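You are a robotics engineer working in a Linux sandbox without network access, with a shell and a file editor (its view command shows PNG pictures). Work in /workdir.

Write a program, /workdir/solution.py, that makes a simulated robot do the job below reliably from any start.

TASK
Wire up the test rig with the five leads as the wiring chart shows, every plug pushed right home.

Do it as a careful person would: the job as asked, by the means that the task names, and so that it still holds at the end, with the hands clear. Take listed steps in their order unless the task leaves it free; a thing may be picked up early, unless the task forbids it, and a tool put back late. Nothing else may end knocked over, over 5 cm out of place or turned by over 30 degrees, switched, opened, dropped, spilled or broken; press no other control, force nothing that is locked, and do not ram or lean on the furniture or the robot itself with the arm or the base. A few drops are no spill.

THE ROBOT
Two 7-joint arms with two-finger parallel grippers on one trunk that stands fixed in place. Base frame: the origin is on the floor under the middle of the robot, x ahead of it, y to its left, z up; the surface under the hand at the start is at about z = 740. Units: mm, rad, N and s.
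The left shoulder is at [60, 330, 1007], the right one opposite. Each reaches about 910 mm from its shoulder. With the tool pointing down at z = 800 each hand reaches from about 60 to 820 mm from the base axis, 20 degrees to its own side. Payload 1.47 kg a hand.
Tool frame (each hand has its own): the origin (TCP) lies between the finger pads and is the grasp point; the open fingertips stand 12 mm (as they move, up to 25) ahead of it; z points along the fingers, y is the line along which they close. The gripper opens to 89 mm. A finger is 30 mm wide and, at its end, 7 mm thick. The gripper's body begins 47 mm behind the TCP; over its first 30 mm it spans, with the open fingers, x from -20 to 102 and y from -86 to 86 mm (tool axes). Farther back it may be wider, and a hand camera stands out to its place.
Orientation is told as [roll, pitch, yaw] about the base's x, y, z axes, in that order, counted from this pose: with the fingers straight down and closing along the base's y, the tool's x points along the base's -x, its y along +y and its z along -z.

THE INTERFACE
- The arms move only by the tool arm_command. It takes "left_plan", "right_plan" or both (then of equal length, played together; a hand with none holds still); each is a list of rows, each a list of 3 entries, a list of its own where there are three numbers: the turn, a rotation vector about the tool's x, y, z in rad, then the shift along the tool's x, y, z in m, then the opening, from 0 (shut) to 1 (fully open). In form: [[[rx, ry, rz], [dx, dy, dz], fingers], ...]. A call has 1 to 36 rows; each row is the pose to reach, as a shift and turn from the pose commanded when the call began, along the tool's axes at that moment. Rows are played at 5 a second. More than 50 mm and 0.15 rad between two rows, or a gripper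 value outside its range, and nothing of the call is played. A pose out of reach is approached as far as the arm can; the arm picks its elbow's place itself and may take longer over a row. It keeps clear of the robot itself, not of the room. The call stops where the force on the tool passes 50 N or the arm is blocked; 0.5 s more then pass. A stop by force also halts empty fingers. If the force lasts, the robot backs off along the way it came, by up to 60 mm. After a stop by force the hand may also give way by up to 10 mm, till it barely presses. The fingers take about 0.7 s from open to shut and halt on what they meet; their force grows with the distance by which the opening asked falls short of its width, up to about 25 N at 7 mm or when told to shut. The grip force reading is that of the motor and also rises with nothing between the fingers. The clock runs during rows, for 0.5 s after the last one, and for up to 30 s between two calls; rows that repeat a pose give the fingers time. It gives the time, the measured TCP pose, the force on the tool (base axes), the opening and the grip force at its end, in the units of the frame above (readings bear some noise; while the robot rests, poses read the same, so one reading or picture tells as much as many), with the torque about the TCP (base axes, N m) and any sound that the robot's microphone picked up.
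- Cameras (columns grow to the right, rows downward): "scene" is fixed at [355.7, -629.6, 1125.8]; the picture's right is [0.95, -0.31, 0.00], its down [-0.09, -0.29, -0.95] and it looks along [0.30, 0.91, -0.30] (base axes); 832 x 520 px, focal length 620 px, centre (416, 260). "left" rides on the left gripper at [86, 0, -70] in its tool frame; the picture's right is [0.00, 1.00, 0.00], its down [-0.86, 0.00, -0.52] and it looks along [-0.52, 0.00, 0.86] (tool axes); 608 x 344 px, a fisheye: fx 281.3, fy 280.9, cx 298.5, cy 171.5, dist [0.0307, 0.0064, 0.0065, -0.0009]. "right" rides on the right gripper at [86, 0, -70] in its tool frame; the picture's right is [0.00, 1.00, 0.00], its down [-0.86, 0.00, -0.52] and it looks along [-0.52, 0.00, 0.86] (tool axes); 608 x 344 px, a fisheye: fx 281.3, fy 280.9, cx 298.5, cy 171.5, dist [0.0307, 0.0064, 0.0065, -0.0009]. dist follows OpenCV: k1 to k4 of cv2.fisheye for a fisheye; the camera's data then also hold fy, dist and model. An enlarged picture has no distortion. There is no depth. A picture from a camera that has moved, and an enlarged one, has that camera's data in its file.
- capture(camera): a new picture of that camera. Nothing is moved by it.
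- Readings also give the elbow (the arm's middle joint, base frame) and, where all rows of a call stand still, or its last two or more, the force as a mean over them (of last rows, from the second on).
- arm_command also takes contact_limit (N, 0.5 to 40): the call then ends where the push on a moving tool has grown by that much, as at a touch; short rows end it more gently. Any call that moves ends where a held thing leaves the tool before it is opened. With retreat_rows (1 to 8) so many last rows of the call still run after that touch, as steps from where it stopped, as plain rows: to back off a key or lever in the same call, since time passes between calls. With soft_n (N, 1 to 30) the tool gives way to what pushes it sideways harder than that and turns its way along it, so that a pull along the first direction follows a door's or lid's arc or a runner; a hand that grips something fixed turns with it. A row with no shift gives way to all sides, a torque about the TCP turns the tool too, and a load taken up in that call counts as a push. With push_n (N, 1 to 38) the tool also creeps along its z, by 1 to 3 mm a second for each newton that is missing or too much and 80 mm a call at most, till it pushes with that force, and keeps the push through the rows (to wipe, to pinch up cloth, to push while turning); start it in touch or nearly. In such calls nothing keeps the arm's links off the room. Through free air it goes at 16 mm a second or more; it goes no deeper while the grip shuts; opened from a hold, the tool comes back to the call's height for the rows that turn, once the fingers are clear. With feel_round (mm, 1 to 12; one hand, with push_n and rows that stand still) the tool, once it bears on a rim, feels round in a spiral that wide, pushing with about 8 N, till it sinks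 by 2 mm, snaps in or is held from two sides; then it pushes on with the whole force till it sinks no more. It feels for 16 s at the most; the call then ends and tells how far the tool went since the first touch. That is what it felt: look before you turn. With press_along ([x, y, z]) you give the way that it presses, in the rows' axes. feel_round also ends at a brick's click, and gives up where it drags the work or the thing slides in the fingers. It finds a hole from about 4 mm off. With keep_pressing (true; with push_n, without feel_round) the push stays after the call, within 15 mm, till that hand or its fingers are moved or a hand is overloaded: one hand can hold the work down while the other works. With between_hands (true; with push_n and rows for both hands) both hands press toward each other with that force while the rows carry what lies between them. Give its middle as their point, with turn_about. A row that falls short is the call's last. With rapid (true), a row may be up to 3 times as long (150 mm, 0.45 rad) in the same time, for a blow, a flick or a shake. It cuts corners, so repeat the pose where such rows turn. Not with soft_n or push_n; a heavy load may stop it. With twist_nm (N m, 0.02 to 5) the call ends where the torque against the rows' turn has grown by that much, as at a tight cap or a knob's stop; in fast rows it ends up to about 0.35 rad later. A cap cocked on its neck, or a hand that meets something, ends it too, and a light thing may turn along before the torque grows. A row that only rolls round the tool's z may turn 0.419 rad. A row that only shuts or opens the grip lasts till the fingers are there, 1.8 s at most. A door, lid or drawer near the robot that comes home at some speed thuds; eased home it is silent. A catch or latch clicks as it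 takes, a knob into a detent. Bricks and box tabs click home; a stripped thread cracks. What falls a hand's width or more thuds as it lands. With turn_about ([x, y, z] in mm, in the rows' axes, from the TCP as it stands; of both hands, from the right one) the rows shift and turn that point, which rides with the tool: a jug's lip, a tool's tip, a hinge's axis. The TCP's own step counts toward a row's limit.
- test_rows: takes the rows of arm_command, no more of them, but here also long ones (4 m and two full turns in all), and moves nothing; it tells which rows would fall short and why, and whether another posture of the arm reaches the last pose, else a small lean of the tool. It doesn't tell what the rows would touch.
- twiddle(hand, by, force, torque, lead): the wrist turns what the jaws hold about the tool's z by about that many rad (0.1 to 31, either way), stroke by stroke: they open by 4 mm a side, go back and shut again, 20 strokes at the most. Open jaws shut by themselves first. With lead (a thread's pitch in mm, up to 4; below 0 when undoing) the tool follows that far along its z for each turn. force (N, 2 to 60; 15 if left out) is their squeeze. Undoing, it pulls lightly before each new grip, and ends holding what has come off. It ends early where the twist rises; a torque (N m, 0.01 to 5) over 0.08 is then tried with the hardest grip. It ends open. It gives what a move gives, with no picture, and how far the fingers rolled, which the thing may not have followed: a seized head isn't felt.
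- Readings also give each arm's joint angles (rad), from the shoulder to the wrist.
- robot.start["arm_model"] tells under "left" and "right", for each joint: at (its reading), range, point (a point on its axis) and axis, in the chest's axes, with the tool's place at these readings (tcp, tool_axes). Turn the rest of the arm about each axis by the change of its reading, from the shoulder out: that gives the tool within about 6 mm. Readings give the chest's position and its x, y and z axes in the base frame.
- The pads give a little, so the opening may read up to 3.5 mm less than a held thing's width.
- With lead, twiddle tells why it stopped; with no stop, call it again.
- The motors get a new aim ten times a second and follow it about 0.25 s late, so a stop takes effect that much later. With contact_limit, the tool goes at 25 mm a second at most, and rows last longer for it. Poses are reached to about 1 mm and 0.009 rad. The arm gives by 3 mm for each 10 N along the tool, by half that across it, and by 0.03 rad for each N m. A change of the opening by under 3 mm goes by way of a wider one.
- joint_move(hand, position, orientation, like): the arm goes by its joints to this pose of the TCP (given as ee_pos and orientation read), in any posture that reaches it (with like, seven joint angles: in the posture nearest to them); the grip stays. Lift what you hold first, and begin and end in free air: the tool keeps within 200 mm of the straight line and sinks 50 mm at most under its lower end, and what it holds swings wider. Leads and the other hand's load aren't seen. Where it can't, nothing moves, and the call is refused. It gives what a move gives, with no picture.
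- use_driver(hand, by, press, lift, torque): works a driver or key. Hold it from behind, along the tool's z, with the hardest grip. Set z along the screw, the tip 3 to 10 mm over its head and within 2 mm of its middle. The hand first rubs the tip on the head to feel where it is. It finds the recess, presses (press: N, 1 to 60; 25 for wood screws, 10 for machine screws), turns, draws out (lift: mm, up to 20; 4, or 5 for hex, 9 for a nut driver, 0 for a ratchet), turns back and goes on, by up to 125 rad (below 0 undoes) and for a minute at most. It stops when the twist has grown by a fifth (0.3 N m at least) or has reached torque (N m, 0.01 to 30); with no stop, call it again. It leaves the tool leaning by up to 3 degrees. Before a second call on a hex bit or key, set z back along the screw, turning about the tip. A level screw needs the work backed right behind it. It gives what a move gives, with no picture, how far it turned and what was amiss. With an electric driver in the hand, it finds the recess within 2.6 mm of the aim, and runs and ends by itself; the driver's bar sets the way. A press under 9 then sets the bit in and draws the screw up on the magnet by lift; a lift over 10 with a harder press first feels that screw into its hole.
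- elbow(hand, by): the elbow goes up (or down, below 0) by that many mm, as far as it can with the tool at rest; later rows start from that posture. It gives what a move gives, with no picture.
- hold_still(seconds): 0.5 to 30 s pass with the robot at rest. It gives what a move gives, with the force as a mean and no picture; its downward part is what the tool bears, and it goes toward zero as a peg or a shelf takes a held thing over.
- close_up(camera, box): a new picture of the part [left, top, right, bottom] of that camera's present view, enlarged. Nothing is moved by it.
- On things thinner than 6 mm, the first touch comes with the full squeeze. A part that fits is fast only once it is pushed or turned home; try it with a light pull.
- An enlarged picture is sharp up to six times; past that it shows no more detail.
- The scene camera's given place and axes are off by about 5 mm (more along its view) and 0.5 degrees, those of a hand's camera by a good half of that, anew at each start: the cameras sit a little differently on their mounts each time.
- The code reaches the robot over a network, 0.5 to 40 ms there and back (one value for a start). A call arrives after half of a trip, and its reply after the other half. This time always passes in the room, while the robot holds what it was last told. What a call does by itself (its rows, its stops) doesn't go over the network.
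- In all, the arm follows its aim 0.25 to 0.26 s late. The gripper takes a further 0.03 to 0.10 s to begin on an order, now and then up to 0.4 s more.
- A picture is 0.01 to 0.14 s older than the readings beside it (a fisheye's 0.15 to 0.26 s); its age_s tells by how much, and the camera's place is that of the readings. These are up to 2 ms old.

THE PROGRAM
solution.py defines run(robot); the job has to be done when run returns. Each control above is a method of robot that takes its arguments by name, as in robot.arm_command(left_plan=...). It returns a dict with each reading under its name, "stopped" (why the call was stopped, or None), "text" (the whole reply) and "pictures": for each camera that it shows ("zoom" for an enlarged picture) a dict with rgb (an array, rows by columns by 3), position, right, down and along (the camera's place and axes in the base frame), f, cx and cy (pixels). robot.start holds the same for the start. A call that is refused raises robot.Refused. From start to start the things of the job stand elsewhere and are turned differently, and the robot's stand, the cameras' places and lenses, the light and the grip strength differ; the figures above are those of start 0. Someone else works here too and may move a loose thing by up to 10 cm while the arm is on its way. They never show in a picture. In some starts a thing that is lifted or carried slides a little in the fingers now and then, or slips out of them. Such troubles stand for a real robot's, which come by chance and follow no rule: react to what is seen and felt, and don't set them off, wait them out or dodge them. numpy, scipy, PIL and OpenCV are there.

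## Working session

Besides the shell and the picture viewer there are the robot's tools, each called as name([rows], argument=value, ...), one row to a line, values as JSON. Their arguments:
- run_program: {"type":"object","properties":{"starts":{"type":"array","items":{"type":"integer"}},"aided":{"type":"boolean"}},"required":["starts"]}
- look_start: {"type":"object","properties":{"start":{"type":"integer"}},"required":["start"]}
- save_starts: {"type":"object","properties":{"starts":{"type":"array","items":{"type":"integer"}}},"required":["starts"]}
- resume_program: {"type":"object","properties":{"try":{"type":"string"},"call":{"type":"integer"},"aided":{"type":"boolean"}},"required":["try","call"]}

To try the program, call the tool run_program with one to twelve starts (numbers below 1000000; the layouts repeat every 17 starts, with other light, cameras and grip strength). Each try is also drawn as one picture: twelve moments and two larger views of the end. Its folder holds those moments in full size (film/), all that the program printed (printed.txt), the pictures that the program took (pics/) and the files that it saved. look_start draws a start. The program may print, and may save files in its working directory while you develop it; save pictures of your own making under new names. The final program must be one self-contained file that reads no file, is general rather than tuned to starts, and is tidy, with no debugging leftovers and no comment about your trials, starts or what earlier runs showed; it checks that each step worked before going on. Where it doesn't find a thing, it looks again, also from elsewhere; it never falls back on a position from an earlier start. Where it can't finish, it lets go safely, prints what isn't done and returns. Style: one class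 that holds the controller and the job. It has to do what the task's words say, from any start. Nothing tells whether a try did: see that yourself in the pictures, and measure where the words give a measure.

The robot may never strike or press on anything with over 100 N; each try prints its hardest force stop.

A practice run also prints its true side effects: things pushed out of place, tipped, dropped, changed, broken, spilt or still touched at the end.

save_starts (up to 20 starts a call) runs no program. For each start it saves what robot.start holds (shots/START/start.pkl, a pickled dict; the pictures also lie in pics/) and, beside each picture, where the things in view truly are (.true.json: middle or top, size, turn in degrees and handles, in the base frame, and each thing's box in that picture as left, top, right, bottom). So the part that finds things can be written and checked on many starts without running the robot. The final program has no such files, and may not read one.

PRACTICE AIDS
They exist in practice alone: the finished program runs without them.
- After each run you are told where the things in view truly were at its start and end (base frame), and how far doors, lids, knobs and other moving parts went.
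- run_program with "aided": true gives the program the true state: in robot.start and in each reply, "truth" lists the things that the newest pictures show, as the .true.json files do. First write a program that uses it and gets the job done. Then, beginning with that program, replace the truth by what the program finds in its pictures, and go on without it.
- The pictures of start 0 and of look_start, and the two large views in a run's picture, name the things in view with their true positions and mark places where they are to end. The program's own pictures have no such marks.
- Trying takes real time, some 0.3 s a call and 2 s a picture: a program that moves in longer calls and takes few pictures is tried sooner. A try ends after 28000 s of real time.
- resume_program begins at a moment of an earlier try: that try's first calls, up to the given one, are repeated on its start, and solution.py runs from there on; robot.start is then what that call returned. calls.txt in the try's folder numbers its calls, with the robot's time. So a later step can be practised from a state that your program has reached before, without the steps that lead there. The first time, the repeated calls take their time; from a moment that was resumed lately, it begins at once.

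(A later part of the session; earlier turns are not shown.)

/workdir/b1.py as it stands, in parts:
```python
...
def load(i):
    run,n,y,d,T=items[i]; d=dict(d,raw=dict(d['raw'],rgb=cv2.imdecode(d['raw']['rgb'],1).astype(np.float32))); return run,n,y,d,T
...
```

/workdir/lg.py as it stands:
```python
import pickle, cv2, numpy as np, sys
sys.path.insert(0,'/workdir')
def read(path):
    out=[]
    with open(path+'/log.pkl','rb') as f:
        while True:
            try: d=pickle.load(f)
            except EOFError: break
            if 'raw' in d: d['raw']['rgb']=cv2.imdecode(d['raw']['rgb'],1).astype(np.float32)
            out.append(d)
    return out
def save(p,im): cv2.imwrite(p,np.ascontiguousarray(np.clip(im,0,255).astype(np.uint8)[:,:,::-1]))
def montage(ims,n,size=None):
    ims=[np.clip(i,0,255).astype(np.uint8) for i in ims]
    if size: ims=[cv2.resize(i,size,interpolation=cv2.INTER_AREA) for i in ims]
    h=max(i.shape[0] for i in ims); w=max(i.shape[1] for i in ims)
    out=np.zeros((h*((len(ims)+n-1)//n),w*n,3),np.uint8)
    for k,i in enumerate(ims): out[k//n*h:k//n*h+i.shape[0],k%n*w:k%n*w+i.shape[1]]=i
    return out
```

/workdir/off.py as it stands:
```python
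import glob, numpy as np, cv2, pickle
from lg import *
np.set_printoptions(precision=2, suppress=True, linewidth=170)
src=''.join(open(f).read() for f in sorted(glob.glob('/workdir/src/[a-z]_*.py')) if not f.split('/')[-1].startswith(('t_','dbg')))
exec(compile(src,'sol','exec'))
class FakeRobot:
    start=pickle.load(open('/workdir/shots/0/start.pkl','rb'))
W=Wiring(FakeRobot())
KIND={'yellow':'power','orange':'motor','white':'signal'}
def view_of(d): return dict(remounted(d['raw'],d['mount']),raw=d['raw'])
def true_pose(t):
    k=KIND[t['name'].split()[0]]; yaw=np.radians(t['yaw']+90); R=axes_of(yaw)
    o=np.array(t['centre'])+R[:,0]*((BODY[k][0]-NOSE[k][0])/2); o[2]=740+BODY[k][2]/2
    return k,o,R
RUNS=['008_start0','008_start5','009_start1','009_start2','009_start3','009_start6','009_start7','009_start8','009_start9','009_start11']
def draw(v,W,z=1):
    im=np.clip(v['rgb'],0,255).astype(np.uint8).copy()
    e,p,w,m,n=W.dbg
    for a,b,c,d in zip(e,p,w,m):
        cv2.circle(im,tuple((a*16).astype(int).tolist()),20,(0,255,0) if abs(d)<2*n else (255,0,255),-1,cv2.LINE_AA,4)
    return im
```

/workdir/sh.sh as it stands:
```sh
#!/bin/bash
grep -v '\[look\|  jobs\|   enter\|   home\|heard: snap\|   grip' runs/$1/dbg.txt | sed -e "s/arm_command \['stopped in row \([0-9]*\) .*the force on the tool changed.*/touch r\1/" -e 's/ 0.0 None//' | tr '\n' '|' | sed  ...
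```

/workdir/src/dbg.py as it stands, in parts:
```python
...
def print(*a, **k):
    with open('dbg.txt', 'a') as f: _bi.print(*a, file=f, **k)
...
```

```bash
cd /workdir; for s in 74; do echo == $s; ./sh.sh 025_start$s 700 | sed -e 's/| socket [^|]*//g'; echo; done; grep -B1 -A1 Trouble runs/025_start{1,15,70}/dbg.txt | cut -c1-200
```

```text
== 74
t 94.8 s(-45,-134,2)(-41,-198,2)<m1.0 p(-124,-367,11)(-111,-430,11) s(-86,-477,11)(-74,-540,10) p(-121,-7,25)(-97,-61,30)<m0.5 m(-99,-121,-14)(-129,-183,-20)<p0.5| plan 13.2 MOVE left motor [ -99. -121.] -> MOTOR 0.0 expect [ -40. -320.] | > 116.1 59 touch r7
t 171.6 m(W)(-71,-221,88) p(-124,-367,11)(-111,-430,11) s(-86,-477,11)(-74,-540,11) p(-104,-119,86)(-122,-137,134) s(-44,-135,0)(-40,-197,-2?)<p1.0| plan 26.1 MOVE left power [-124. -368.] -> [-190. -368.] None expect [-168. -430.] | > 188.3 95 touch r4
t 199.0 m(W)(-71,-221,88) s(-86,-476,11)(-74,-539,11) p(-189,-365,0)(-183,-426,2) p(-46,-198,0)(-122,-137,134)<s0.5 s(-44,-135,0)(-40,-195,0?)<p0.5| plan 26.9 MOVE left motor [ -13. -250.] -> MOTOR 0.0 expect [ -40. -320.] | > 212.5 109 arm_command ['heard: pop']
t 244.7 m(W)(-42,-311,-6) s(-86,-476,11)(-74,-539,11) p(-104,-119,86)(-122,-137,134) s(-44,-135,0)(-41,-198,-1)<p1.0 p(-189,-365,0)(-183,-426,2)| plan 18.6 MOVE left motor [ -43. -312.] -> MOTOR IN None expect [ -13. -250.] 
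t 282.9 s(-86,-476,11)(-74,-539,11) p(-104,-119,86)(-122,-137,134) s(-44,-135,0)(-41,-197,-1)<p1.0 p(-189,-366,0)(-183,-426,2)| plan 17.3 MOVE left cable [ -64. -188.] -> [-151. -93.] 0.0 expect [-80. -92.] 0.8| > 303.4 158 touch r7|Trouble: the fingers met something beside a cable plug
t 330.4 s(-86,-477,11)(-74,-540,11) p(-189,-366,0)(-183,-427,2) p(-104,-118,88)(-122,-138,136) s(-44,-135,0)(-41,-197,-1)<p1.0| plan 17.6 MOVE left cable [ -54. -211.] -> [-177. -88.] 0.0 expect [-80. -92.] 0.7000000000000002| > 352.0 178 touch r6|Trouble: the fingers met something beside a cable plug
t 383.1 s(-86,-476,11)(-74,-539,11) p(-189,-366,0)(-183,-426,2) p(-104,-119,88)(-122,-139,137) s(-44,-135,0)(-41,-197,0)<p1.0| plan 18.5 plan 18.6 MOVE left cable [-108. -222.] -> [-176. -32.] 0.0 expect [-80. -92.] 0.30000000000000004| > 407.7 198 touch r7|Trouble: the fingers did not shut on the cable plug alone
t 441.9 s(-86,-477,11)(-74,-539,11) p(-189,-366,0)(-183,-427,2) p(-104,-119,90)(-124,-137,135) s(-44,-135,0)(-43,-200,-7?)<p1.0| plan 19.4 plan 22.4 MOVE left cable [ -53. -211.] -> [-177. -88.] 0.0 expect [-80. -92.] 0.7000000000000002| > 463.8 221 touch r6|Trouble: the fingers met something beside a cable plug
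t 491.9 p(-189,-366,0)(-183,-427,2) s(-86,-477,11)(-74,-540,10) p(-103,-119,90)(-124,-138,137) s(-44,-135,0)(-42,-196,0)<p1.0| plan 18.8 plan 21.4 MOVE left signal [ -44. -136.] -> DATA 110.0 expect [-106. -406.] 
t 572.9 s(W)(-98,-399,-49) s(-86,-476,11)(-74,-539,10) p(-189,-365,0)(-480,-419,-164?)<p1.0 p(-449,-324,144?)(-183,-426,2)| plan 7.4 MOVE left signal [ -99. -400.] -> SPEED None expect [ -13. -292.] 
t 629.1 s(-86,-477,11)(-74,-539,11) p(-189,-366,0)(-183,-427,2) p(-34,-147,93)(177,-259,-1?)| plan 30.8 plan 30.8 plan 30.9 plan 31.2 plan 31.3 plan 31.5 plan 31.7 plan 31.8 plan 32.9 plan 32.9 plan 32.9 plan 34.4 plan 34.8 plan 35.7 plan 36.6 plan 38.9 plan 41.1 MOVE left power [ -34. -147.] -> [-190. -147.] None expect [ -87. -259.] | locate 0.65 0.67 6.754944541320242 [-0.01 -0.05 -0.08]| > 644.4 301 touch r5|Trouble: the fingers met something beside a power plug
t 675.5 s(-86,-477,11)(-74,-540,11) p(-189,-366,0)(-183,-427,2) p(-33,-147,93)(202,-241,-5?)| plan 25.1 plan 25.1 plan 25.2 plan 25.8 plan 27.2 plan 27.2 plan 27.3 plan 30.0 plan 30.1 plan 30.3 MOVE left cable [ 59. -239.] -> [-208. -66.] 0.0 expect [-80. -92.] 0.5| > 693.6 318 arm_command ['stopped in row 3 (left hand): the force on the tool passed its limit at 50 N (the readings']|Trouble: the left arm was stopped: stopped in row 3 (left hand): the force on the tool passed its limit at 50 N (the readings are from after the stop); the commanded pose is now the measured one
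t 720.2 s(-86,-477,11)(-74,-539,10) p(-189,-366,0)(-183,-427,2) p(-34,-147,93)(201,-236,3?)| plan 24.9 plan 25.0 plan 25.0 plan 25.6 plan 27.0 plan 27.1 plan 27.1 plan 29.9 plan 30.0 plan 30.7 plan 30.8 MOVE left cable [ 84. -238.] -> [-189. -84.] 0.0 expect [-80. -92.] 0.6000000000000001| short [626.07 172.91 815.23] [627.7 173.7 831.5] [ 1.22 1.27 -1.49 1.64 1.29 1.44 2.78] [ 0.54 -0.55 -0.55 2.14 -0.28 1.48 -3.06] ow a turn about the tool's z of: [6.283, -0.175]|chest position: [-0.8, -0.1, 1007.1]|chest axes: [[1.0, 0.0, 0.0009], [0.0, 1.0, 0.0002], [-0.0009, -0.0002, 1.0]]|stops so far: 1, the hardest at 50 N|Trouble: the left arm fell short| short [627.7 173.7 840. ] [627.6 173.6 831.6
t 768.6 s(-86,-476,11)(-74,-539,11) p(-189,-366,0)(-183,-426,2) p(-33,-147,94)(202,-238,0?)| plan 25.1 plan 25.1 plan 25.2 plan 25.8 plan 27.2 plan 27.2 plan 27.3 plan 30.0 plan 30.1 plan 30.9 plan 30.9 MOVE left cable [ 34. -239.] -> [-199. -43.] 0.0 expect [-80. -92.] 0.4| short [576.05 172.76 815.23] [575. 176.1 831.3] [ 1.41 1.27 -1.54 1.87 1.31 1.43 2.74] [ 0.54 -0.55 -0.55 2.14 -0.28 1.48 -3.06] ow a turn about the tool's z of: [6.283, -0.349]|chest position: [-0.8, -0.1, 1007.1]|chest axes: [[1.0, 0.0, 0.0008], [0.0, 1.0, 0.0002], [-0.0008, -0.0002, 1.0]]|stops so far: 1, the hardest at 50 N|Trouble: the left arm fell short| short [575. 176.1 840. ] [575. 175.9 831.4] [ 1.41 1.27 -1.5
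t 816.0 s(-86,-477,11)(-74,-540,11) p(-189,-366,0)(-183,-427,2) p(-33,-147,93)(201,-238,1?)| plan 25.2 plan 25.2 plan 25.3 plan 25.9 plan 27.3 plan 27.3 plan 27.4 plan 30.1 plan 30.2 plan 31.0 plan 31.4 MOVE left cable [ 110. -239.] -> [-164. -91.] 0.0 expect [-80. -92.] 0.7000000000000002|Trouble: the fingers did not shut on the cable plug alone
t 871.5 s(-87,-476,11)(-74,-539,11) p(-189,-365,0)(-184,-426,2) p(-33,-147,93)(202,-237,3?)| plan 26.2 plan 26.5 plan 26.6 plan 26.9 plan 28.6 plan 28.7 plan 28.8 plan 31.6 plan 31.9 plan 33.2 plan 33.4 MOVE left cable [ 8. -238.] -> [-176. -32.] 0.0 expect [-80. -92.] 0.30000000000000004| > 890.1 393 arm_command ['stopped in row 3 (left hand): the force on the tool passed its limit at 50 N (the readings']|Trouble: the left arm was stopped: stopped in row 3 (left hand): the force on the tool passed its limit at 50 N (the readings are from after the stop); the commanded pose is now the measured one
t 916.8 s(-86,-477,11)(-74,-539,11) p(-189,-366,0)(-184,-427,2) p(-34,-147,93)(202,-239,0?)| plan 26.7 plan 27.2 plan 27.5 plan 27.6 plan 28.6 plan 30.4 plan 31.0 plan 32.6 plan 32.9 plan 33.3 plan 34.0 plan 34.7 plan 34.9 MOVE left cable [ 136. -239.] -> [-138. -174.] 0.0 expect [ -80. -172.] 0.8| > 934.5 413 touch r7|Trouble: the fingers did not shut on the cable plug alone
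t 971.8 s(-86,-477,11)(-74,-540,11) p(-189,-366,0)(-184,-427,2) p(-33,-147,93)(201,-237,2?)| plan 27.3 plan 27.8 plan 27.9 plan 28.9 plan 30.5 plan 31.4 plan 32.6 plan 33.9 plan 34.6 plan 34.6 plan 34.7 plan 34.9 plan 35.6 plan 36.3 plan 36.3 plan 36.7 MOVE left cable [ -11. -222.] -> [-150. -107.] 0.0 expect [ -80. -172.] 0.2| > 992.6 433 arm_command ['stopped in row 3 (left hand): the force on the tool passed its limit at 50 N (the readings']|Trouble: the left arm was stopped: stopped in row 3 (left hand): the force on the tool passed its limit at 50 N (the readings are from after the stop); the commanded pose is now the measured one
t 1020.4 s(-86,-477,11)(-74,-540,10) p(-189,-366,0)(-184,-427,2) p(-33,-147,93)(201,-238,0?)| plan 27.6 plan 28.0 plan 28.6 plan 29.1 plan 30.2 plan 30.5 plan 30.8 plan 32.5 plan 33.1 plan 35.9 plan 36.2 plan 36.5 plan 36.5 plan 36.7 plan 37.2 MOVE left cable [ 71. -239.] -> [-200. -77.] 0.0 expect [-80. -92.] 0.6000000000000001| > 1040.5 450 arm_command ['stopped in row 3 (left hand): the force on the tool passed its limit at 50 N (the readings']|Trouble: the left arm was stopped: stopped in row 3 (left hand): the force on the tool passed its limit at 50 N (the readings are from after the stop); the commanded pose is now the measured one
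t 1070.6 s(-86,-476,11)(-74,-539,11) p(-189,-366,0)(-183,-426,2) p(-34,-147,93)(203,-238,0?)| plan 28.3 plan 28.7 plan 29.6 plan 29.9 plan 30.9 plan 33.3 plan 33.6 plan 35.3 plan 35.8 plan 35.8 plan 35.9 plan 39.2 plan 39.9 plan 39.9 MOVE left cable [ 35. -239.] -> [-199. -43.] 0.0 expect [-80. -92.] 0.4| > 1089.6 467 arm_command ['stopped in row 3 (left hand): the force on the tool passed its limit at 50 N (the readings']|Trouble: the left arm was stopped: stopped in row 3 (left hand): the force on the tool passed its limit at 50 N (the readings are from after the stop); the commanded pose is now the measured one
t 1117.1 s(-86,-476,11)(-74,-539,11) p(-189,-366,0)(-183,-426,2) p(-33,-147,93)(189,-237,2?)| plan 33.6 plan 35.6 plan 35.8 plan 36.2 plan 37.4 plan 38.0 plan 38.6 plan 38.8 plan 39.0 plan 39.9 plan 40.0 plan 40.2 plan 41.3 MOVE left cable [ -26. -213.] -> [-137. -106.] 0.0 expect [ -80. -172.] 0.2| > 1137.7 487 touch r4|Trouble: the fingers met something beside a cable plug
t 1168.8 s(-87,-476,11)(-74,-539,11) p(-189,-366,0)(-184,-426,2) p(-117,-155,102)(-47,-146,103)| plan 20.9 plan 21.1 plan 22.0 plan 22.3 MOVE left power [ -48. -146.] -> [-190. -306.] None expect [-170. -161.] | locate 0.68 0.96 6.190039866637562 [-0.02 0.22 -0.08]| > 1182.1 505 touch r7| > 1191.1 510 touch r4
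t 1201.9 s(-87,-476,11)(-74,-539,11) p(-178,-203,15)(-188,-305,-6) p(-189,-366,0)(-184,-426,2)| plan 8.2 MOVE left power [-184. -427.] -> POWER 55.0 expect [ -73. -116.] 
t 1281.2 p(-73,-102,34)(W) s(-86,-477,11)(-74,-540,11) p(-178,-204,15)(-188,-305,-5)| plan 11.2 MOVE left power [ -73. -102.] -> FUSE OUT None expect [ -13. -208.] 
t 1326.5 s(-86,-477,11)(-74,-540,11) p(-178,-204,15)(-188,-305,-5)| plan 1.6 MOVE left power [-189. -306.] -> FUSE IN 0.0 expect [-40. -34.] 
t 1381.6 p(-27,-47,0)(W) s(-86,-477,11)(-74,-540,11)| plan 0.2 MOVE left power [-28. -47.] -> 12 V None expect [ -13. -104.] 
t 1412.6 s(-86,-477,11)(-74,-540,11)| plan 0.2 MOVE right signal [ -74. -540.] -> RADIO OUT None expect [ -66. -459.] 
t 1459.7 s(-82,-478,35)(W)| plan 0.0 MOVE left signal [ -82. -479.] -> AUX 2 None expect [ -13. -562.] |Not done: 12 V - FUSE IN, FUSE OUT - POWER, MOTOR - MOTOR IN, DATA - SPEED, AUX 2 - RADIO OUT|

runs/025_start1/dbg.txt-   grip signal [-0.27  0.27  1.16] [  0.   -13.41  -0.14] 0.94
runs/025_start1/dbg.txt:Trouble: the signal plug sits badly in the fingers
runs/025_start1/dbg.txt-   [look 41 hover call 206 ]
--
runs/025_start15/dbg.txt-   [look 54 hover call 260 ]
runs/025_start15/dbg.txt:Trouble: the power plug left the fingers
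runs/025_start15/dbg.txt-   [look 55 hover call 273 ]
--
runs/025_start70/dbg.txt-   [look 18 hover call 72 ]
runs/025_start70/dbg.txt:Trouble: the signal plug left the fingers
runs/025_start70/dbg.txt-t 178.7 s(-89,-281,0)(-90,-343,3) s(-60,-534,1)(-59,-597,0) p(-46,46,-17)(-64,-15,-16) m(-130,-139,19)(-108,-199,18) p(-171,-412,2)(-189,-490,-1)
--
runs/025_start70/dbg.txt-      > 364.4 202 arm_command ['stopped in row 4 (left hand): the force on the tool changed by as much as was asked; the c']
runs/025_start70/dbg.txt:Trouble: the power plug sits badly in the fingers
runs/025_start70/dbg.txt-   [look 45 hover call 213 ]
```

```bash
cd /workdir; cat mo.py; cat t12.py; awk '/^t 756/,/^t 816/' runs/025_start6/dbg.txt | grep -v look | cut -c1-150; python mo.py 025_start74 94.8 171.6 572.9 629.1
```

```text
"""mo.py RUN t1 t2 ... : rectified survey mosaics at the given times; or lN for look N"""
import sys
from off import *
def mosaic_rgb(log,t,z=5,s=1.0):
    last={}
    for d in log:
        if 'survey' in d['tag'] and d['t']<=t+0.01:
            y=W.to_rig(d['rig'],d['raw']['tcp'])[1]; last[min(SURVEY_Y,key=lambda s:abs(s-y))/50]=d
    g=W.bench_grid(z); out=np.zeros(g.shape,np.float32); best=np.full(g.shape[:2],1e9)
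    for y,d in last.items():
        v=view_of(d); p=project(v,W.from_rig(d['rig'],g)); im=sample(v['rgb'],p); ok=inside(v,p)
        c=np.where(ok,np.abs(g[...,1]-y*50),2e9); m=c<best; out[m]=im[m]; best[m]=c[m]
    out=out[::-1,::-1][:300]*min(1.6,130/np.median(out[120:330,150:700]))
    out=np.clip(out,0,255).astype(np.uint8).copy()
    for y in range(-700,101,100): cv2.putText(out,str(y),(MAP_Y[1]-y-12,296),0,0.35,(255,255,255))
    for x in range(-250,0,50): cv2.putText(out,str(x),(0,MAP_X[1]-x+4),0,0.35,(255,255,255))
    cv2.putText(out,'t%d'%t,(740,20),0,0.6,(255,255,255))
    return out[:,:780] if s==1 else cv2.resize(out[:,:780],None,fx=s,fy=s,interpolation=cv2.INTER_AREA)
if __name__=='__main__':
    ims=[];run=None
    for a in sys.argv[1:]:
        if '_start' in a: log=read('runs/'+a)
        elif a[0]=='l':
            im=log[int(a[1:])]['raw']['rgb']; ims.append(cv2.resize(im*min(1.6,130/np.median(im)),(390,390),interpolation=cv2.INTER_AREA))
        else: ims.append(mosaic_rgb(log,float(a)))
    save('tmp/mo.png',montage(ims,2 if ims[0].shape[1]>500 else 4))
from t9 import *
def at(run,t):
    log=read('runs/'+run); last={}
    for d in log:
        if 'survey' in d['tag'] and d['t']<=t+0.01:
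            y=W.to_rig(d['rig'],d['raw']['tcp'])[1]; last[min(SURVEY_Y,key=lambda s:abs(s-y))]=d; w=d['wired']
    W.pictures={}; W.wired=set(w); W.rig['left']=W.rig['right']=d0=last[-60]['rig']; W.wall=d0[1]+92
    for y,d in last.items():
        v=view_of(d); W.pictures[y]=dict(maps=W.colour_maps(v,d['rig'],3),plugs=W.find_plugs(v,d['rig'],y))
    return W.find_leads()
def play(leads,n=9):
    print(show(leads))
    for _ in range(n):
        t0=time.time(); m=W.next_move(leads)
        if m is None: break
        print(' MOVE', m['hand'], m['goal']['kind'], m['plug']['at'].round(), round(np.degrees(m['plug']['yaw'])),m['plug'].get('part',''), '->', m['goal'].get('socket', m['goal']['at'].round()), m['sweep'], 'exp', m['after']['ends'][1 - (m['side'] or 0)]['at'].round(), round(time.time()-t0,1))
        i=m['source']
        if 'socket' in m['goal']: leads[i]=W.layout([seated(n) for n in m['after']['pair']]); W.wired|=set(m['after']['pair'])
        else: leads[i]=m['after']
        for l in leads: l['under'].pop(i,None)
if __name__=='__main__':
    for r,t in zip(sys.argv[1::2],sys.argv[2::2]): play(at(r,float(t)))
t 756.1 p(-93,-11,3)(-85,-61,16) s(-86,-476,12)(-74,-540,12)
  plan 0.4 MOVE left power [-93. -11.] -> 12 V None expect [-65. -79.] 
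   grip power [-0.67 -0.2   0.45] [0.42 1.14 0.01] 0.97
   enter [0.   0.36 0.13] [2.98 0.24 0.43]
      > 776.6 378 arm_command ['heard: snap']
   home [-1.18  0.23  0.44] [-14.4  -2.7   7. ] True
   socket 12 V [-0.99  0.05  0.08] 1.0
t 785.6 p(W)(-44,-77,-16) s(-86,-476,12)(-74,-540,12)
  plan 0.2 MOVE left power [-44. -78.] -> FUSE IN None expect [-13.   0.] 
   grip power [-0.54 -0.18  0.64] [ 0.73 -0.01 -0.47] 0.95
   enter [ 0.   0.3 -0.4] [2.98 0.17 0.37]
      > 807.1 400 arm_command ['heard: snap']
   home [-0.8   0.3   0.27] [-15.5  -1.5   7.3] True
   socket FUSE IN [-0.56  0.2   0.09] 1.0
t 816.5 s(-86,-476,12)(-74,-540,12)
```

View /workdir/tmp/mo.png

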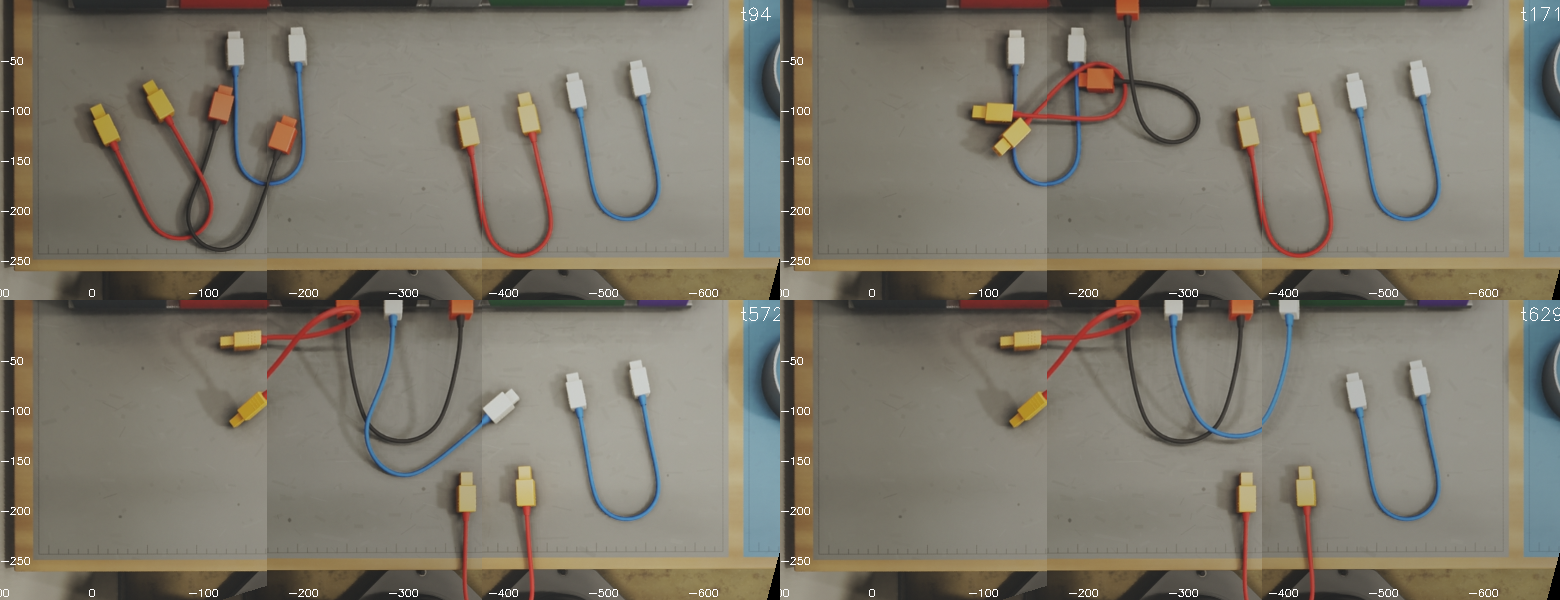

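```bash
cd /workdir; cat > t13.py <<'E'
import sys,pickle,numpy as np
def calls(run):
    out=[]
    with open('runs/%s/calls.pkl'%run,'rb') as f:
        pickle.load(f)
        while True:
            try: out.append(pickle.load(f))
            except EOFError: return out
if __name__=='__main__':
    run=sys.argv[1]; C=calls(run)
    for a,b in zip(sys.argv[2::2],sys.argv[3::2]):
        for n,name,kw,o,w in C:
            if int(a)<=n<=int(b):
                h='left' if 'left_plan' in kw or kw.get('hand')=='left' else 'right'
                print(n,name[:5],o['t'],h[0],o[h+'_ee_pos'],np.round(o[h+'_orientation'],2),'open',o[h+'_opening'],'gf',o[h+'_gripper_force'],'F',o[h+'_force'],(o['stopped'] or '')[:30])
        print()
E
python t13.py 025_start6 131 135 154 161 178 188; python t13.py 025_start57 155 165; python t13.py 025_start74 157 159 177 179 197 201; python mo.py 025_start6 254.7 307 362.3 436.6 025_start57 296.6 367.8 440.9 617.4
```

```text
131 arm_c 273.2 l [469.4, 163.6, 807.2] [ 0.   -0.04  0.15] open 13.8 gf 0.1 F [-1.2, 0.7, -0.3] 
132 arm_c 275.8 l [469.0, 164.5, 768.1] [ 0.   -0.04  0.15] open 13.8 gf 0.1 F [-0.5, 0.1, 1.8] stopped in row 7 (left hand): 
133 arm_c 276.7 l [468.9, 164.4, 768.3] [ 0.   -0.04  0.15] open 13.8 gf 0.1 F [-0.2, 0.0, -0.5] 
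134 arm_c 278.0 l [468.9, 164.4, 768.3] [ 0.   -0.04  0.15] open 2.7 gf 28.0 F [0.6, -0.5, 0.4] 
135 arm_c 279.8 l [469.0, 164.3, 768.6] [ 0.   -0.04  0.15] open 13.1 gf 0.1 F [0.1, -0.9, 1.8] 

154 arm_c 326.7 l [450.0, 169.5, 807.0] [ 0.   -0.04 -0.69] open 14.3 gf 0.0 F [-0.2, 0.0, 0.4] 
155 arm_c 329.3 l [449.5, 169.1, 766.5] [ 0.   -0.04 -0.69] open 14.3 gf 0.0 F [-1.7, 0.2, 1.6] stopped in row 7 (left hand): 
156 arm_c 330.2 l [449.5, 169.1, 766.6] [ 0.   -0.04 -0.69] open 14.3 gf 0.0 F [0.5, 0.6, 0.1] 
157 arm_c 331.6 l [449.5, 169.2, 766.7] [ 0.   -0.04 -0.69] open 3.2 gf 28.0 F [-0.1, 0.5, 0.2] 
158 arm_c 332.5 l [449.3, 169.9, 796.2] [ 0.   -0.04 -0.69] open 2.9 gf 27.9 F [0.5, 0.4, -0.8] 
159 arm_c 333.8 l [449.5, 169.7, 796.1] [ 0.   -0.04 -0.69] open 12.3 gf 0.1 F [1.1, -0.1, 0.3] 
160 arm_c 334.8 l [449.1, 169.6, 839.9] [ 0.   -0.04 -0.69] open 12.3 gf 0.0 F [0.1, 0.4, 0.2] 
161 arm_c 335.7 l [449.8, 169.5, 899.2] [ 0.   -0.04 -0.69] open 12.3 gf 0.1 F [-0.3, -0.4, -0.2] 

178 arm_c 383.2 l [449.6, 165.5, 807.3] [-0.   -0.04 -0.72] open 15.0 gf 0.0 F [0.8, -0.5, -0.5] 
179 arm_c 386.0 l [449.9, 165.4, 765.9] [-0.   -0.04 -0.72] open 15.0 gf 0.2 F [0.2, 0.0, 0.0] stopped in row 7 (left hand): 
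180 arm_c 386.9 l [449.8, 165.5, 765.9] [-0.   -0.04 -0.72] open 15.0 gf 0.0 F [-0.2, -0.3, 0.1] 
181 arm_c 388.2 l [449.8, 165.5, 765.9] [-0.   -0.04 -0.72] open 3.3 gf 28.0 F [-0.3, 0.3, 0.2] 
182 arm_c 389.2 l [449.1, 166.3, 796.8] [-0.   -0.04 -0.72] open 3.3 gf 28.2 F [0.6, -0.2, 0.2] 
183 arm_c 393.5 l [449.5, 166.3, 1018.6] [-0.   -0.04 -0.72] open 3.3 gf 27.2 F [0.3, 0.3, -0.4] 
184 arm_c 399.4 l [481.9, 372.7, 1018.3] [ 0.   -0.04 -2.58] open 3.3 gf 27.8 F [-0.5, 0.3, -0.1] 
185 arm_c 402.6 l [482.1, 373.0, 939.2] [ 0.   -0.04 -2.58] open 3.3 gf 28.0 F [-0.3, -0.6, 0.8] 
186 arm_c 406.7 l [358.3, 372.1, 775.4] [ 0.   -0.04 -2.58] open 3.3 gf 28.0 F [0.1, 0.3, -0.2] 
187 arm_c 408.0 l [358.2, 372.5, 767.0] [ 0.   -0.04 -2.58] open 3.3 gf 27.8 F [0.3, 0.5, 1.7] stopped in row 2 (left hand): 
188 arm_c 409.4 l [358.1, 372.5, 766.7] [ 0.   -0.04 -2.58] open 14.0 gf 0.0 F [0.1, 0.5, 0.3] 

155 arm_c 315.6 l [430.1, 192.3, 806.5] [ 0.   -0.04 -1.56] open 14.2 gf 0.1 F [-1.0, 0.0, -0.1] 
156 arm_c 318.1 l [429.4, 192.0, 765.8] [ 0.   -0.04 -1.56] open 14.2 gf 0.1 F [0.7, 0.5, 0.4] stopped in row 7 (left hand): 
157 arm_c 319.0 l [429.4, 191.9, 765.8] [ 0.   -0.04 -1.56] open 14.2 gf 0.1 F [0.5, -0.1, 0.2] 
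158 arm_c 320.3 l [429.4, 191.9, 765.8] [ 0.   -0.04 -1.56] open 3.2 gf 20.0 F [-0.1, -0.4, -0.8] 
159 arm_c 321.2 l [429.2, 192.1, 796.2] [ 0.   -0.04 -1.56] open 3.2 gf 19.6 F [0.4, 0.8, -1.3] 
160 arm_c 325.9 l [429.2, 191.7, 1044.3] [ 0.   -0.04 -1.56] open 3.2 gf 20.2 F [-0.6, 0.6, -0.6] 
161 arm_c 330.6 l [482.3, 379.4, 1044.6] [-0.   -0.04 -2.9 ] open 3.2 gf 20.1 F [0.0, -0.1, -0.3] 
162 arm_c 333.8 l [481.8, 380.2, 963.7] [-0.   -0.04 -2.9 ] open 3.2 gf 19.3 F [-0.9, 0.6, -0.6] 
163 arm_c 337.9 l [381.1, 380.4, 774.8] [-0.   -0.05 -2.9 ] open 3.2 gf 20.2 F [0.0, 0.1, 1.0] 
164 arm_c 339.0 l [381.1, 380.7, 765.8] [ 0.   -0.04 -2.9 ] open 3.2 gf 19.7 F [-0.1, -0.2, 0.9] 
165 arm_c 340.3 l [381.1, 380.8, 765.9] [-0.   -0.04 -2.9 ] open 13.4 gf 0.1 F [0.2, -0.1, 0.7] 

157 arm_c 301.1 l [481.2, 229.7, 807.7] [ 0.   -0.04 -0.85] open 14.6 gf 0.0 F [0.2, 0.1, 0.6] 
158 arm_c 303.4 l [481.1, 229.3, 772.3] [ 0.   -0.04 -0.85] open 14.6 gf 0.2 F [-1.0, -0.2, 2.2] stopped in row 7 (left hand): 
159 arm_c 304.3 l [481.4, 228.5, 839.3] [ 0.   -0.04 -0.85] open 14.6 gf 0.0 F [0.0, -0.2, 0.4] 

177 arm_c 349.9 l [492.9, 207.7, 808.0] [ 0.   -0.04 -1.19] open 14.8 gf 0.1 F [0.4, 0.1, 0.2] 
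178 arm_c 352.0 l [494.1, 208.4, 777.6] [ 0.   -0.04 -1.19] open 14.8 gf 0.1 F [0.0, 0.1, 0.3] stopped in row 6 (left hand): 
179 arm_c 352.9 l [495.0, 208.2, 840.6] [ 0.   -0.04 -1.19] open 14.8 gf 0.1 F [-1.0, 0.2, -0.8] 

197 arm_c 405.2 l [443.3, 198.7, 807.7] [-0.   -0.04 -1.6 ] open 14.0 gf 0.0 F [0.8, -0.4, -0.1] 
198 arm_c 407.7 l [441.7, 199.1, 769.5] [-0.   -0.04 -1.6 ] open 14.0 gf 0.1 F [-0.3, 0.2, 2.0] stopped in row 7 (left hand): 
199 arm_c 408.6 l [441.3, 198.2, 770.0] [ 0.   -0.04 -1.6 ] open 14.0 gf 0.2 F [-0.9, 0.7, 1.0] 
200 arm_c 410.1 l [441.3, 198.1, 770.0] [-0.   -0.04 -1.6 ] open 3.0 gf 27.8 F [0.2, 0.3, -0.2] 
201 arm_c 412.0 l [441.4, 198.1, 770.2] [ 0.   -0.04 -1.6 ] open 11.3 gf 0.1 F [-0.1, -0.2, -0.1] 
```

View /workdir/tmp/mo.png

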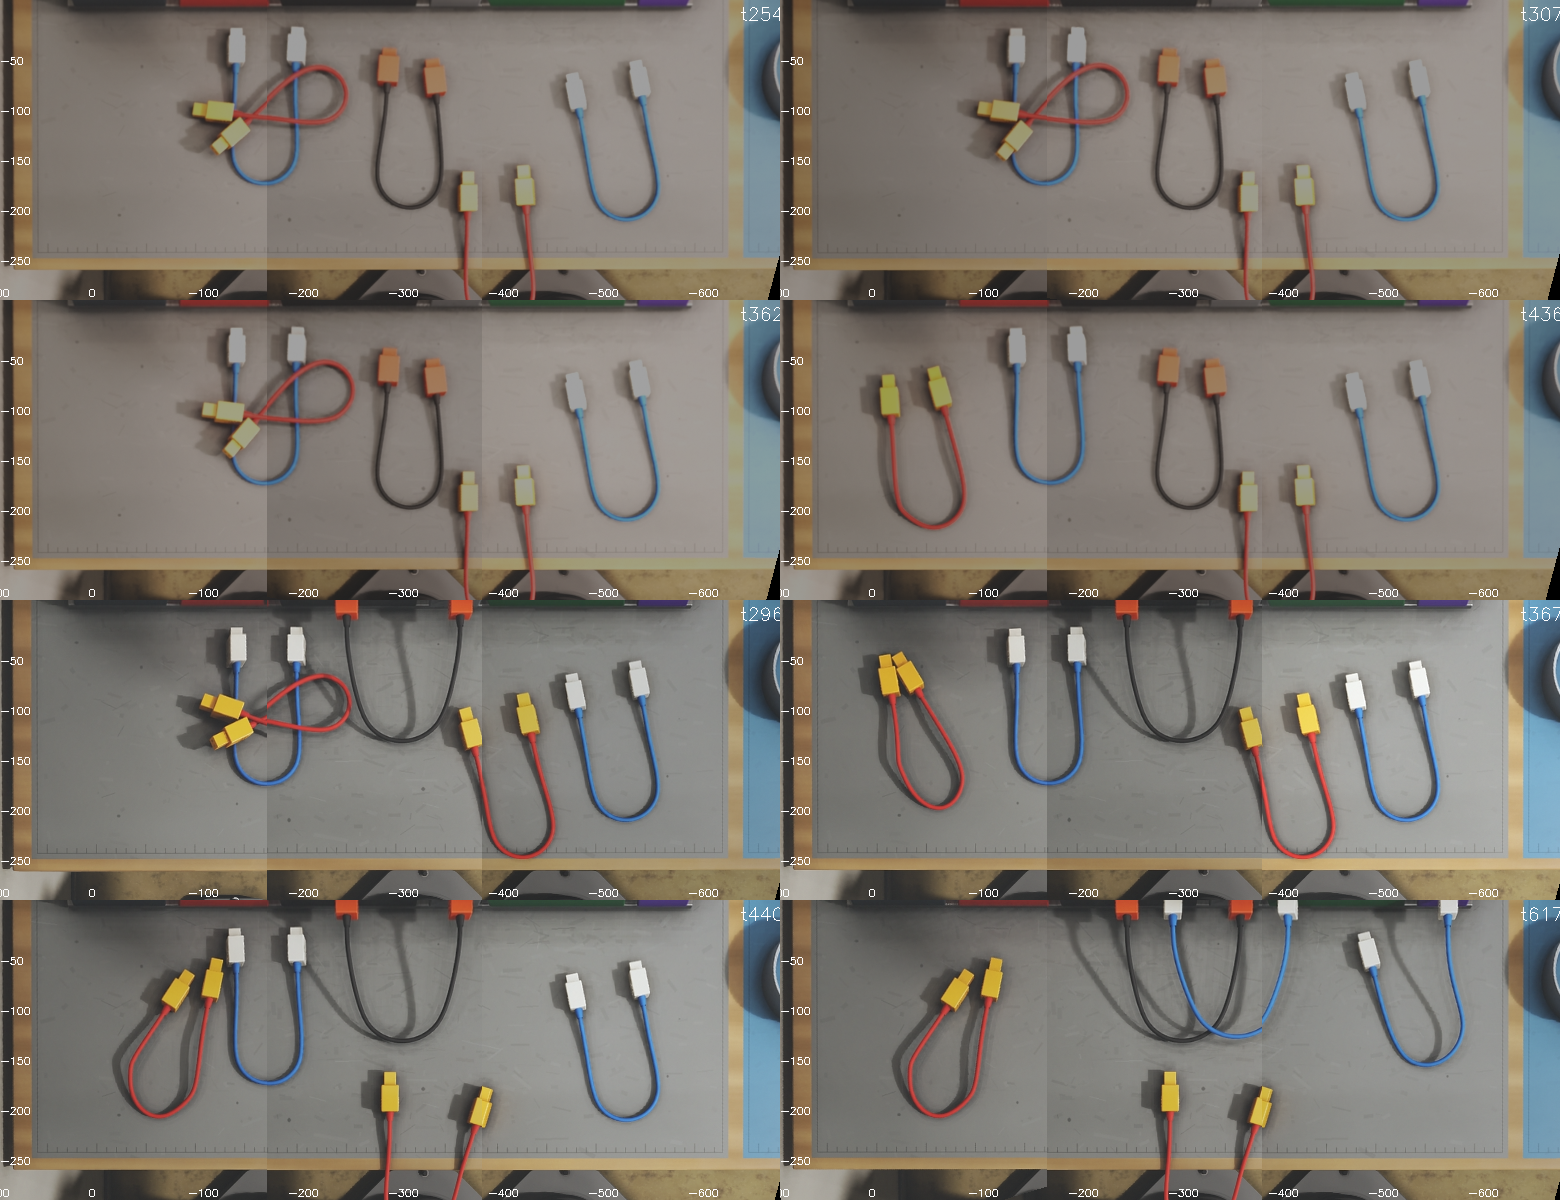

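```bash
cd /workdir; cat off.py; echo ------; cat b1.py; echo -----; cat t9.py; ls runs; nproc; python -c "import mujoco" 2>&1 | tail -1
```

```text
import glob, numpy as np, cv2, pickle
from lg import *
np.set_printoptions(precision=2, suppress=True, linewidth=170)
src=''.join(open(f).read() for f in sorted(glob.glob('/workdir/src/[a-z]_*.py')) if not f.split('/')[-1].startswith(('t_','dbg')))
exec(compile(src,'sol','exec'))
class FakeRobot:
    start=pickle.load(open('/workdir/shots/0/start.pkl','rb'))
W=Wiring(FakeRobot())
KIND={'yellow':'power','orange':'motor','white':'signal'}
def view_of(d): return dict(remounted(d['raw'],d['mount']),raw=d['raw'])
def true_pose(t):
    k=KIND[t['name'].split()[0]]; yaw=np.radians(t['yaw']+90); R=axes_of(yaw)
    o=np.array(t['centre'])+R[:,0]*((BODY[k][0]-NOSE[k][0])/2); o[2]=740+BODY[k][2]/2
    return k,o,R
RUNS=['008_start0','008_start5','009_start1','009_start2','009_start3','009_start6','009_start7','009_start8','009_start9','009_start11']
def draw(v,W,z=1):
    im=np.clip(v['rgb'],0,255).astype(np.uint8).copy()
    e,p,w,m,n=W.dbg
    for a,b,c,d in zip(e,p,w,m):
        cv2.circle(im,tuple((a*16).astype(int).tolist()),20,(0,255,0) if abs(d)<2*n else (255,0,255),-1,cv2.LINE_AA,4)
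    return im
------
"""detector benchmark on all logged survey pictures (deduplicated)"""
from off import *
import sys, os, time
if not os.path.exists('tmp/bench.pkl') or 'new' in sys.argv:
    items=[]
    for run in sorted(glob.glob('runs/0*_start*')):
        if not os.path.exists(run+'/log.pkl') or int(run[5:8])<14: continue
        seen=set()
        with open(run+'/log.pkl','rb') as f:
            n=-1
            while True:
                try: d=pickle.load(f)
                except EOFError: break
                n+=1
                if 'survey' not in d['tag'] or not d['truth']: continue
                y=W.to_rig(d['rig'],d['raw']['tcp'])[1]; y=min(SURVEY_Y,key=lambda s:abs(s-y))
                T=[t for t in d['truth'] if 'plug' in t['name']]
                key=(y,tuple(sorted(tuple(np.round(np.array(t['centre'])/4)) for t in T if abs(W.to_rig(d['rig'],t['centre'])[1]-y)<125)))
                if key in seen: continue
                seen.add(key); items.append((run[5:],n,y,d,T))
    pickle.dump(items,open('tmp/bench.pkl','wb'))
items=pickle.load(open('tmp/bench.pkl','rb'))
def load(i):
    run,n,y,d,T=items[i]; d=dict(d,raw=dict(d['raw'],rgb=cv2.imdecode(d['raw']['rgb'],1).astype(np.float32))); return run,n,y,d,T
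def one(i):
    run,n,y,d,T=load(i); v=view_of(d); P=W.find_plugs(v,d['rig'],y); out=[]
    for t in T:
        k=KIND[t['name'].split()[0]]; c=W.to_rig(d['rig'],t['centre']); yaw=np.radians(t['yaw']+90); at=c[:2]-heading(yaw)*PLUG[k][1][0]/2
        m=[p for p in P if np.linalg.norm(p['at']-at)<6 and p['kind']==k and abs(wrapped(p['yaw']-yaw))<0.2]
        for p in m: p['ok']=1
        if c[0]>-12 or abs(np.clip(at[1],SURVEY_Y[-1],SURVEY_Y[0])-y)>108: continue
        out.append(('hit' if m else 'miss',i,k,at,np.degrees(yaw),c[2],t['tilt'],max([p['quality'] for p in m],default=0)))
    for p in P:
        if 'ok' not in p: out.append(('false',i,p['kind'],p['at'],np.degrees(p['yaw']),0,0,p['quality']))
    return out
if __name__=='__main__':
    from multiprocessing import Pool
    t0=time.time()
    with Pool(2) as p: R=sum(p.map(one,range(len(items))),[])
    pickle.dump(R,open('tmp/b1.pkl','wb'))
    print(len(items),'pictures',round(time.time()-t0),'s',{k:sum(r[0]==k for r in R) for k in('hit','miss','false')})
    print('hit quality pct',np.percentile([r[-1] for r in R if r[0]=='hit'],[0,1,5,50]),'false',np.sort([r[-1] for r in R if r[0]=='false'])[::-1][:12])
    ims=[];last=set()
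    for r in R:
        if r[0]=='miss' or (r[0]=='false' and r[-1]>1.45):
            run,n,y,d,T=load(r[1]); key=(r[0],run,r[2],tuple((r[3]/8).round()))
            if key in last: continue
            last.add(key); v=view_of(d)
            g=np.stack(np.meshgrid(np.arange(45,-45,-.6),np.arange(45,-45,-.6),indexing='ij'),-1)+r[3]
            im=sample(v['rgb'],project(v,W.from_rig(d['rig'],np.dstack([g,np.full(g.shape[:2],8)]))))
            im=np.clip(im*min(1.5,130/np.median(im)),0,255).astype(np.uint8).copy()
            cv2.putText(im,f"{r[0][0]} {r[1]} {r[2][0]} z{r[5]:.0f} t{r[6]}",(2,12),0,0.42,(255,255,255)); ims.append(im)
    if ims: save('tmp/mo.png',montage(ims[:60],10))
    print(len(ims))
-----
from off import *
import sys, time, builtins
print=builtins.print
def setup(run,k=0):
    log=[d for d in read('runs/'+run) if 'survey' in d['tag']][k:k+3]; W.pictures={}; W.wired=set(); W.rig['left']=W.rig['right']=log[0]['rig']; W.wall=log[0]['rig'][1]+92
    for d in log:
        y=W.to_rig(d['rig'],d['raw']['tcp'])[1]; y=min(SURVEY_Y,key=lambda s:abs(s-y)); v=view_of(d)
        W.pictures[y]=dict(maps=W.colour_maps(v,d['rig'],3),plugs=W.find_plugs(v,d['rig'],y))
    return W.find_leads()
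def show(leads): return ' '.join(l['ends'][0]['kind'][0] + ''.join('(W)' if 'socket' in e else '(%d,%d,%d%s)' % (*e['at'], np.degrees(e['yaw']), '?' * ('hidden' in e)) for e in l['ends']) + ''.join('<%s%.1f' % (leads[u]['ends'][0]['kind'][0], w) for u, w in l['under'].items() if w) for l in leads if not l['done'])
if __name__=='__main__':
  for run in sys.argv[1:]:
    leads=setup(run); print(run,show(leads))
    for _ in range(9):
        t0=time.time(); m=W.next_move(leads)
        if m is None: break
        print(' MOVE', m['hand'], m['goal']['kind'], m['plug']['at'].round(), '->', m['goal'].get('socket', m['goal']['at'].round()), m['sweep'], 'expect', m['after']['ends'][1 - (m['side'] or 0)]['at'].round(), round(time.time()-t0,1))
        i=m['source']
        if 'socket' in m['goal']: leads[i]=W.layout([seated(n) for n in m['after']['pair']]); W.wired|=set(m['after']['pair'])
        else: leads[i]=m['after']
        for l in leads: l['under'].pop(i,None)
002_start1
003_start0
004_start0
005_start0
006_start0
007_start0
008_start0
008_start5
009_start1
009_start11
009_start2
009_start3
009_start6
009_start7
009_start8
009_start9
012_start0
013_start2
014_start1
015_start0
015_start2
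015_start3
015_start4
015_start5
015_start6
015_start7
015_start8
016_start4
017_start0
017_start3
018_start10
018_start11
018_start12
018_start13
018_start14
018_start15
018_start16
018_start5
018_start6
018_start7
018_start8
018_start9
019_start5
020_start5
020_start69
020_start70
020_start72
021_start69
022_start69
023_start69
024_start72
025_start1
025_start15
025_start16
025_start2
025_start4
025_start5
025_start57
025_start6
025_start69
025_start70
025_start72
025_start74
2
```

```bash
cd /workdir; sed -i "s/PLUG\[k\]\[1\]\[0\]/NOSE[k][0]/" b1.py; sed -i "s/int(run\[5:8\])<14/int(run[5:8])<14 or run[5:8] in ('019','021','022','023','024')/" b1.py; sed -i "s/y=min(SURVEY_Y,key=lambda s:abs(s-y))/y=min(SURVEY_Y+SECOND_Y,key=lambda s:abs(s-y))/" b1.py; time python b1.py new
```

```text
Still running in the background as job /tmp/bash_jobs.1000/f77b9b891534 (pid 5819).
```

View /workdir/tmp/mo.png

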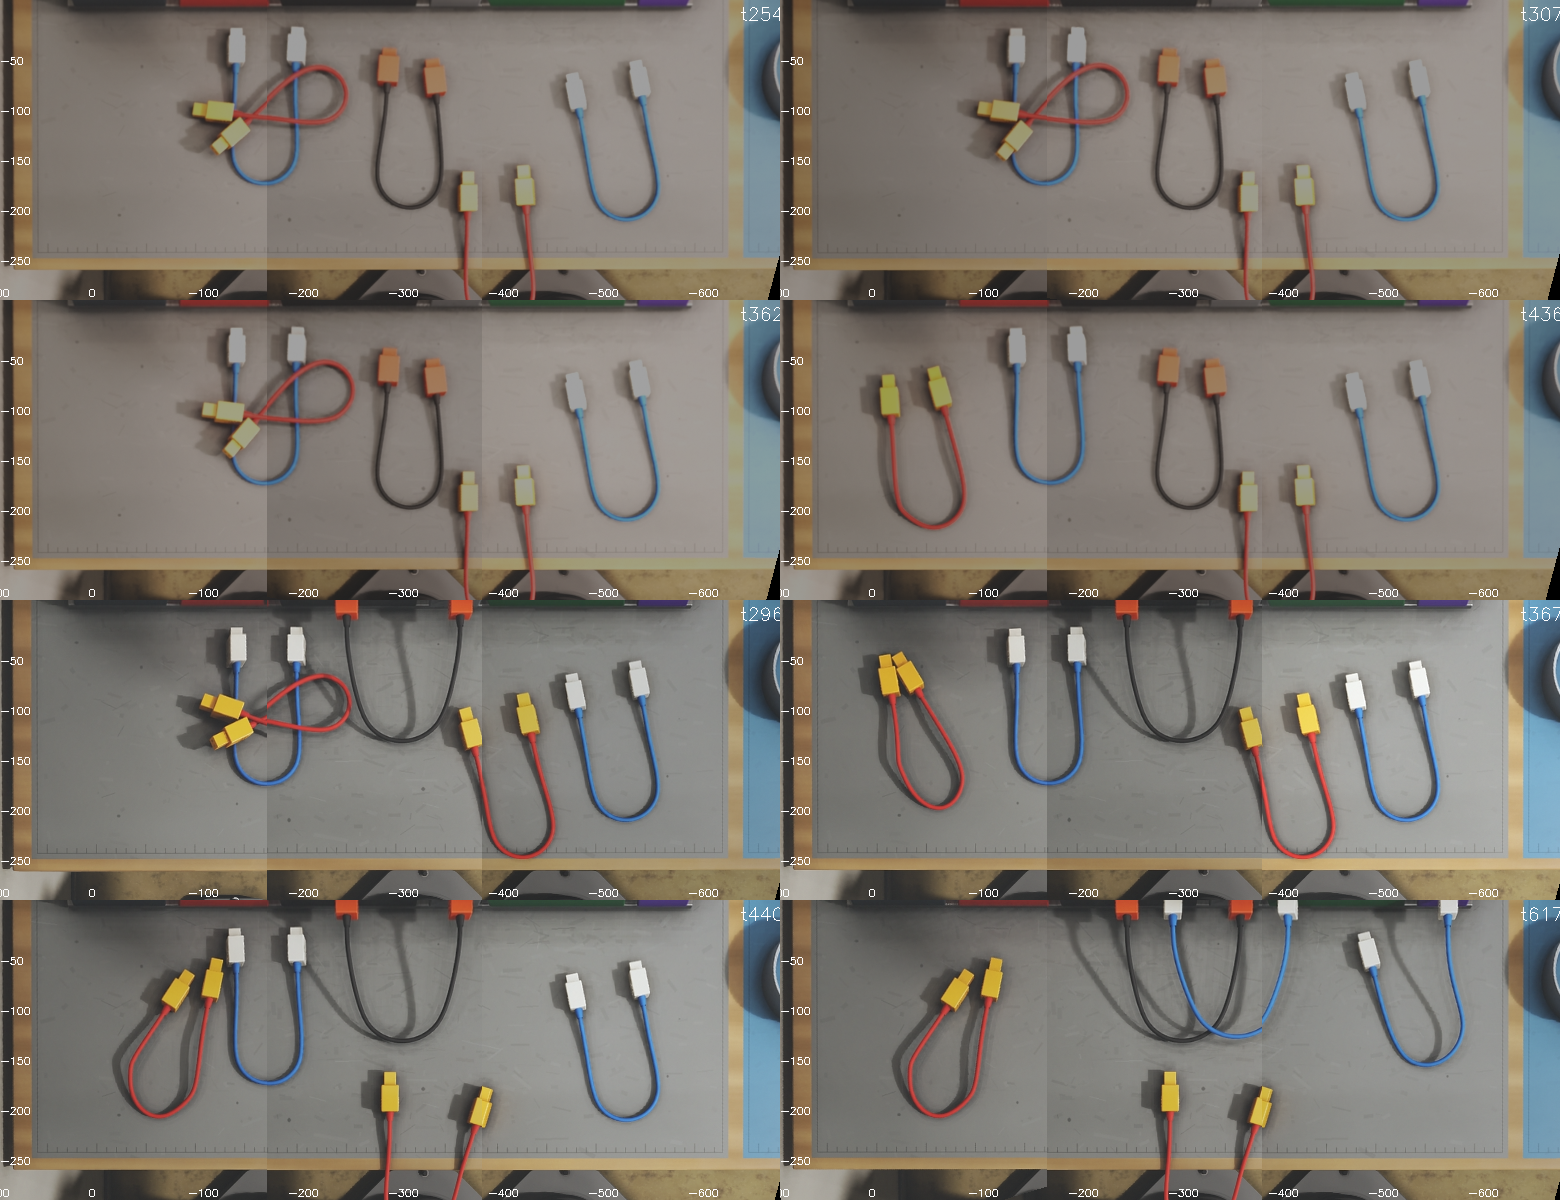

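```bash
cat /tmp/bash_jobs.1000/f77b9b891534/std*
```

```text
real	11m59.921s
user	22m57.905s
sys	0m4.608s
946 pictures 711 s {'hit': 1863, 'miss': 111, 'false': 1018}
hit quality pct [1.31 1.59 1.71 1.97] false [1.99 1.99 1.99 1.99 1.99 1.99 1.99 1.99 1.98 1.97 1.97 1.97]
128
```

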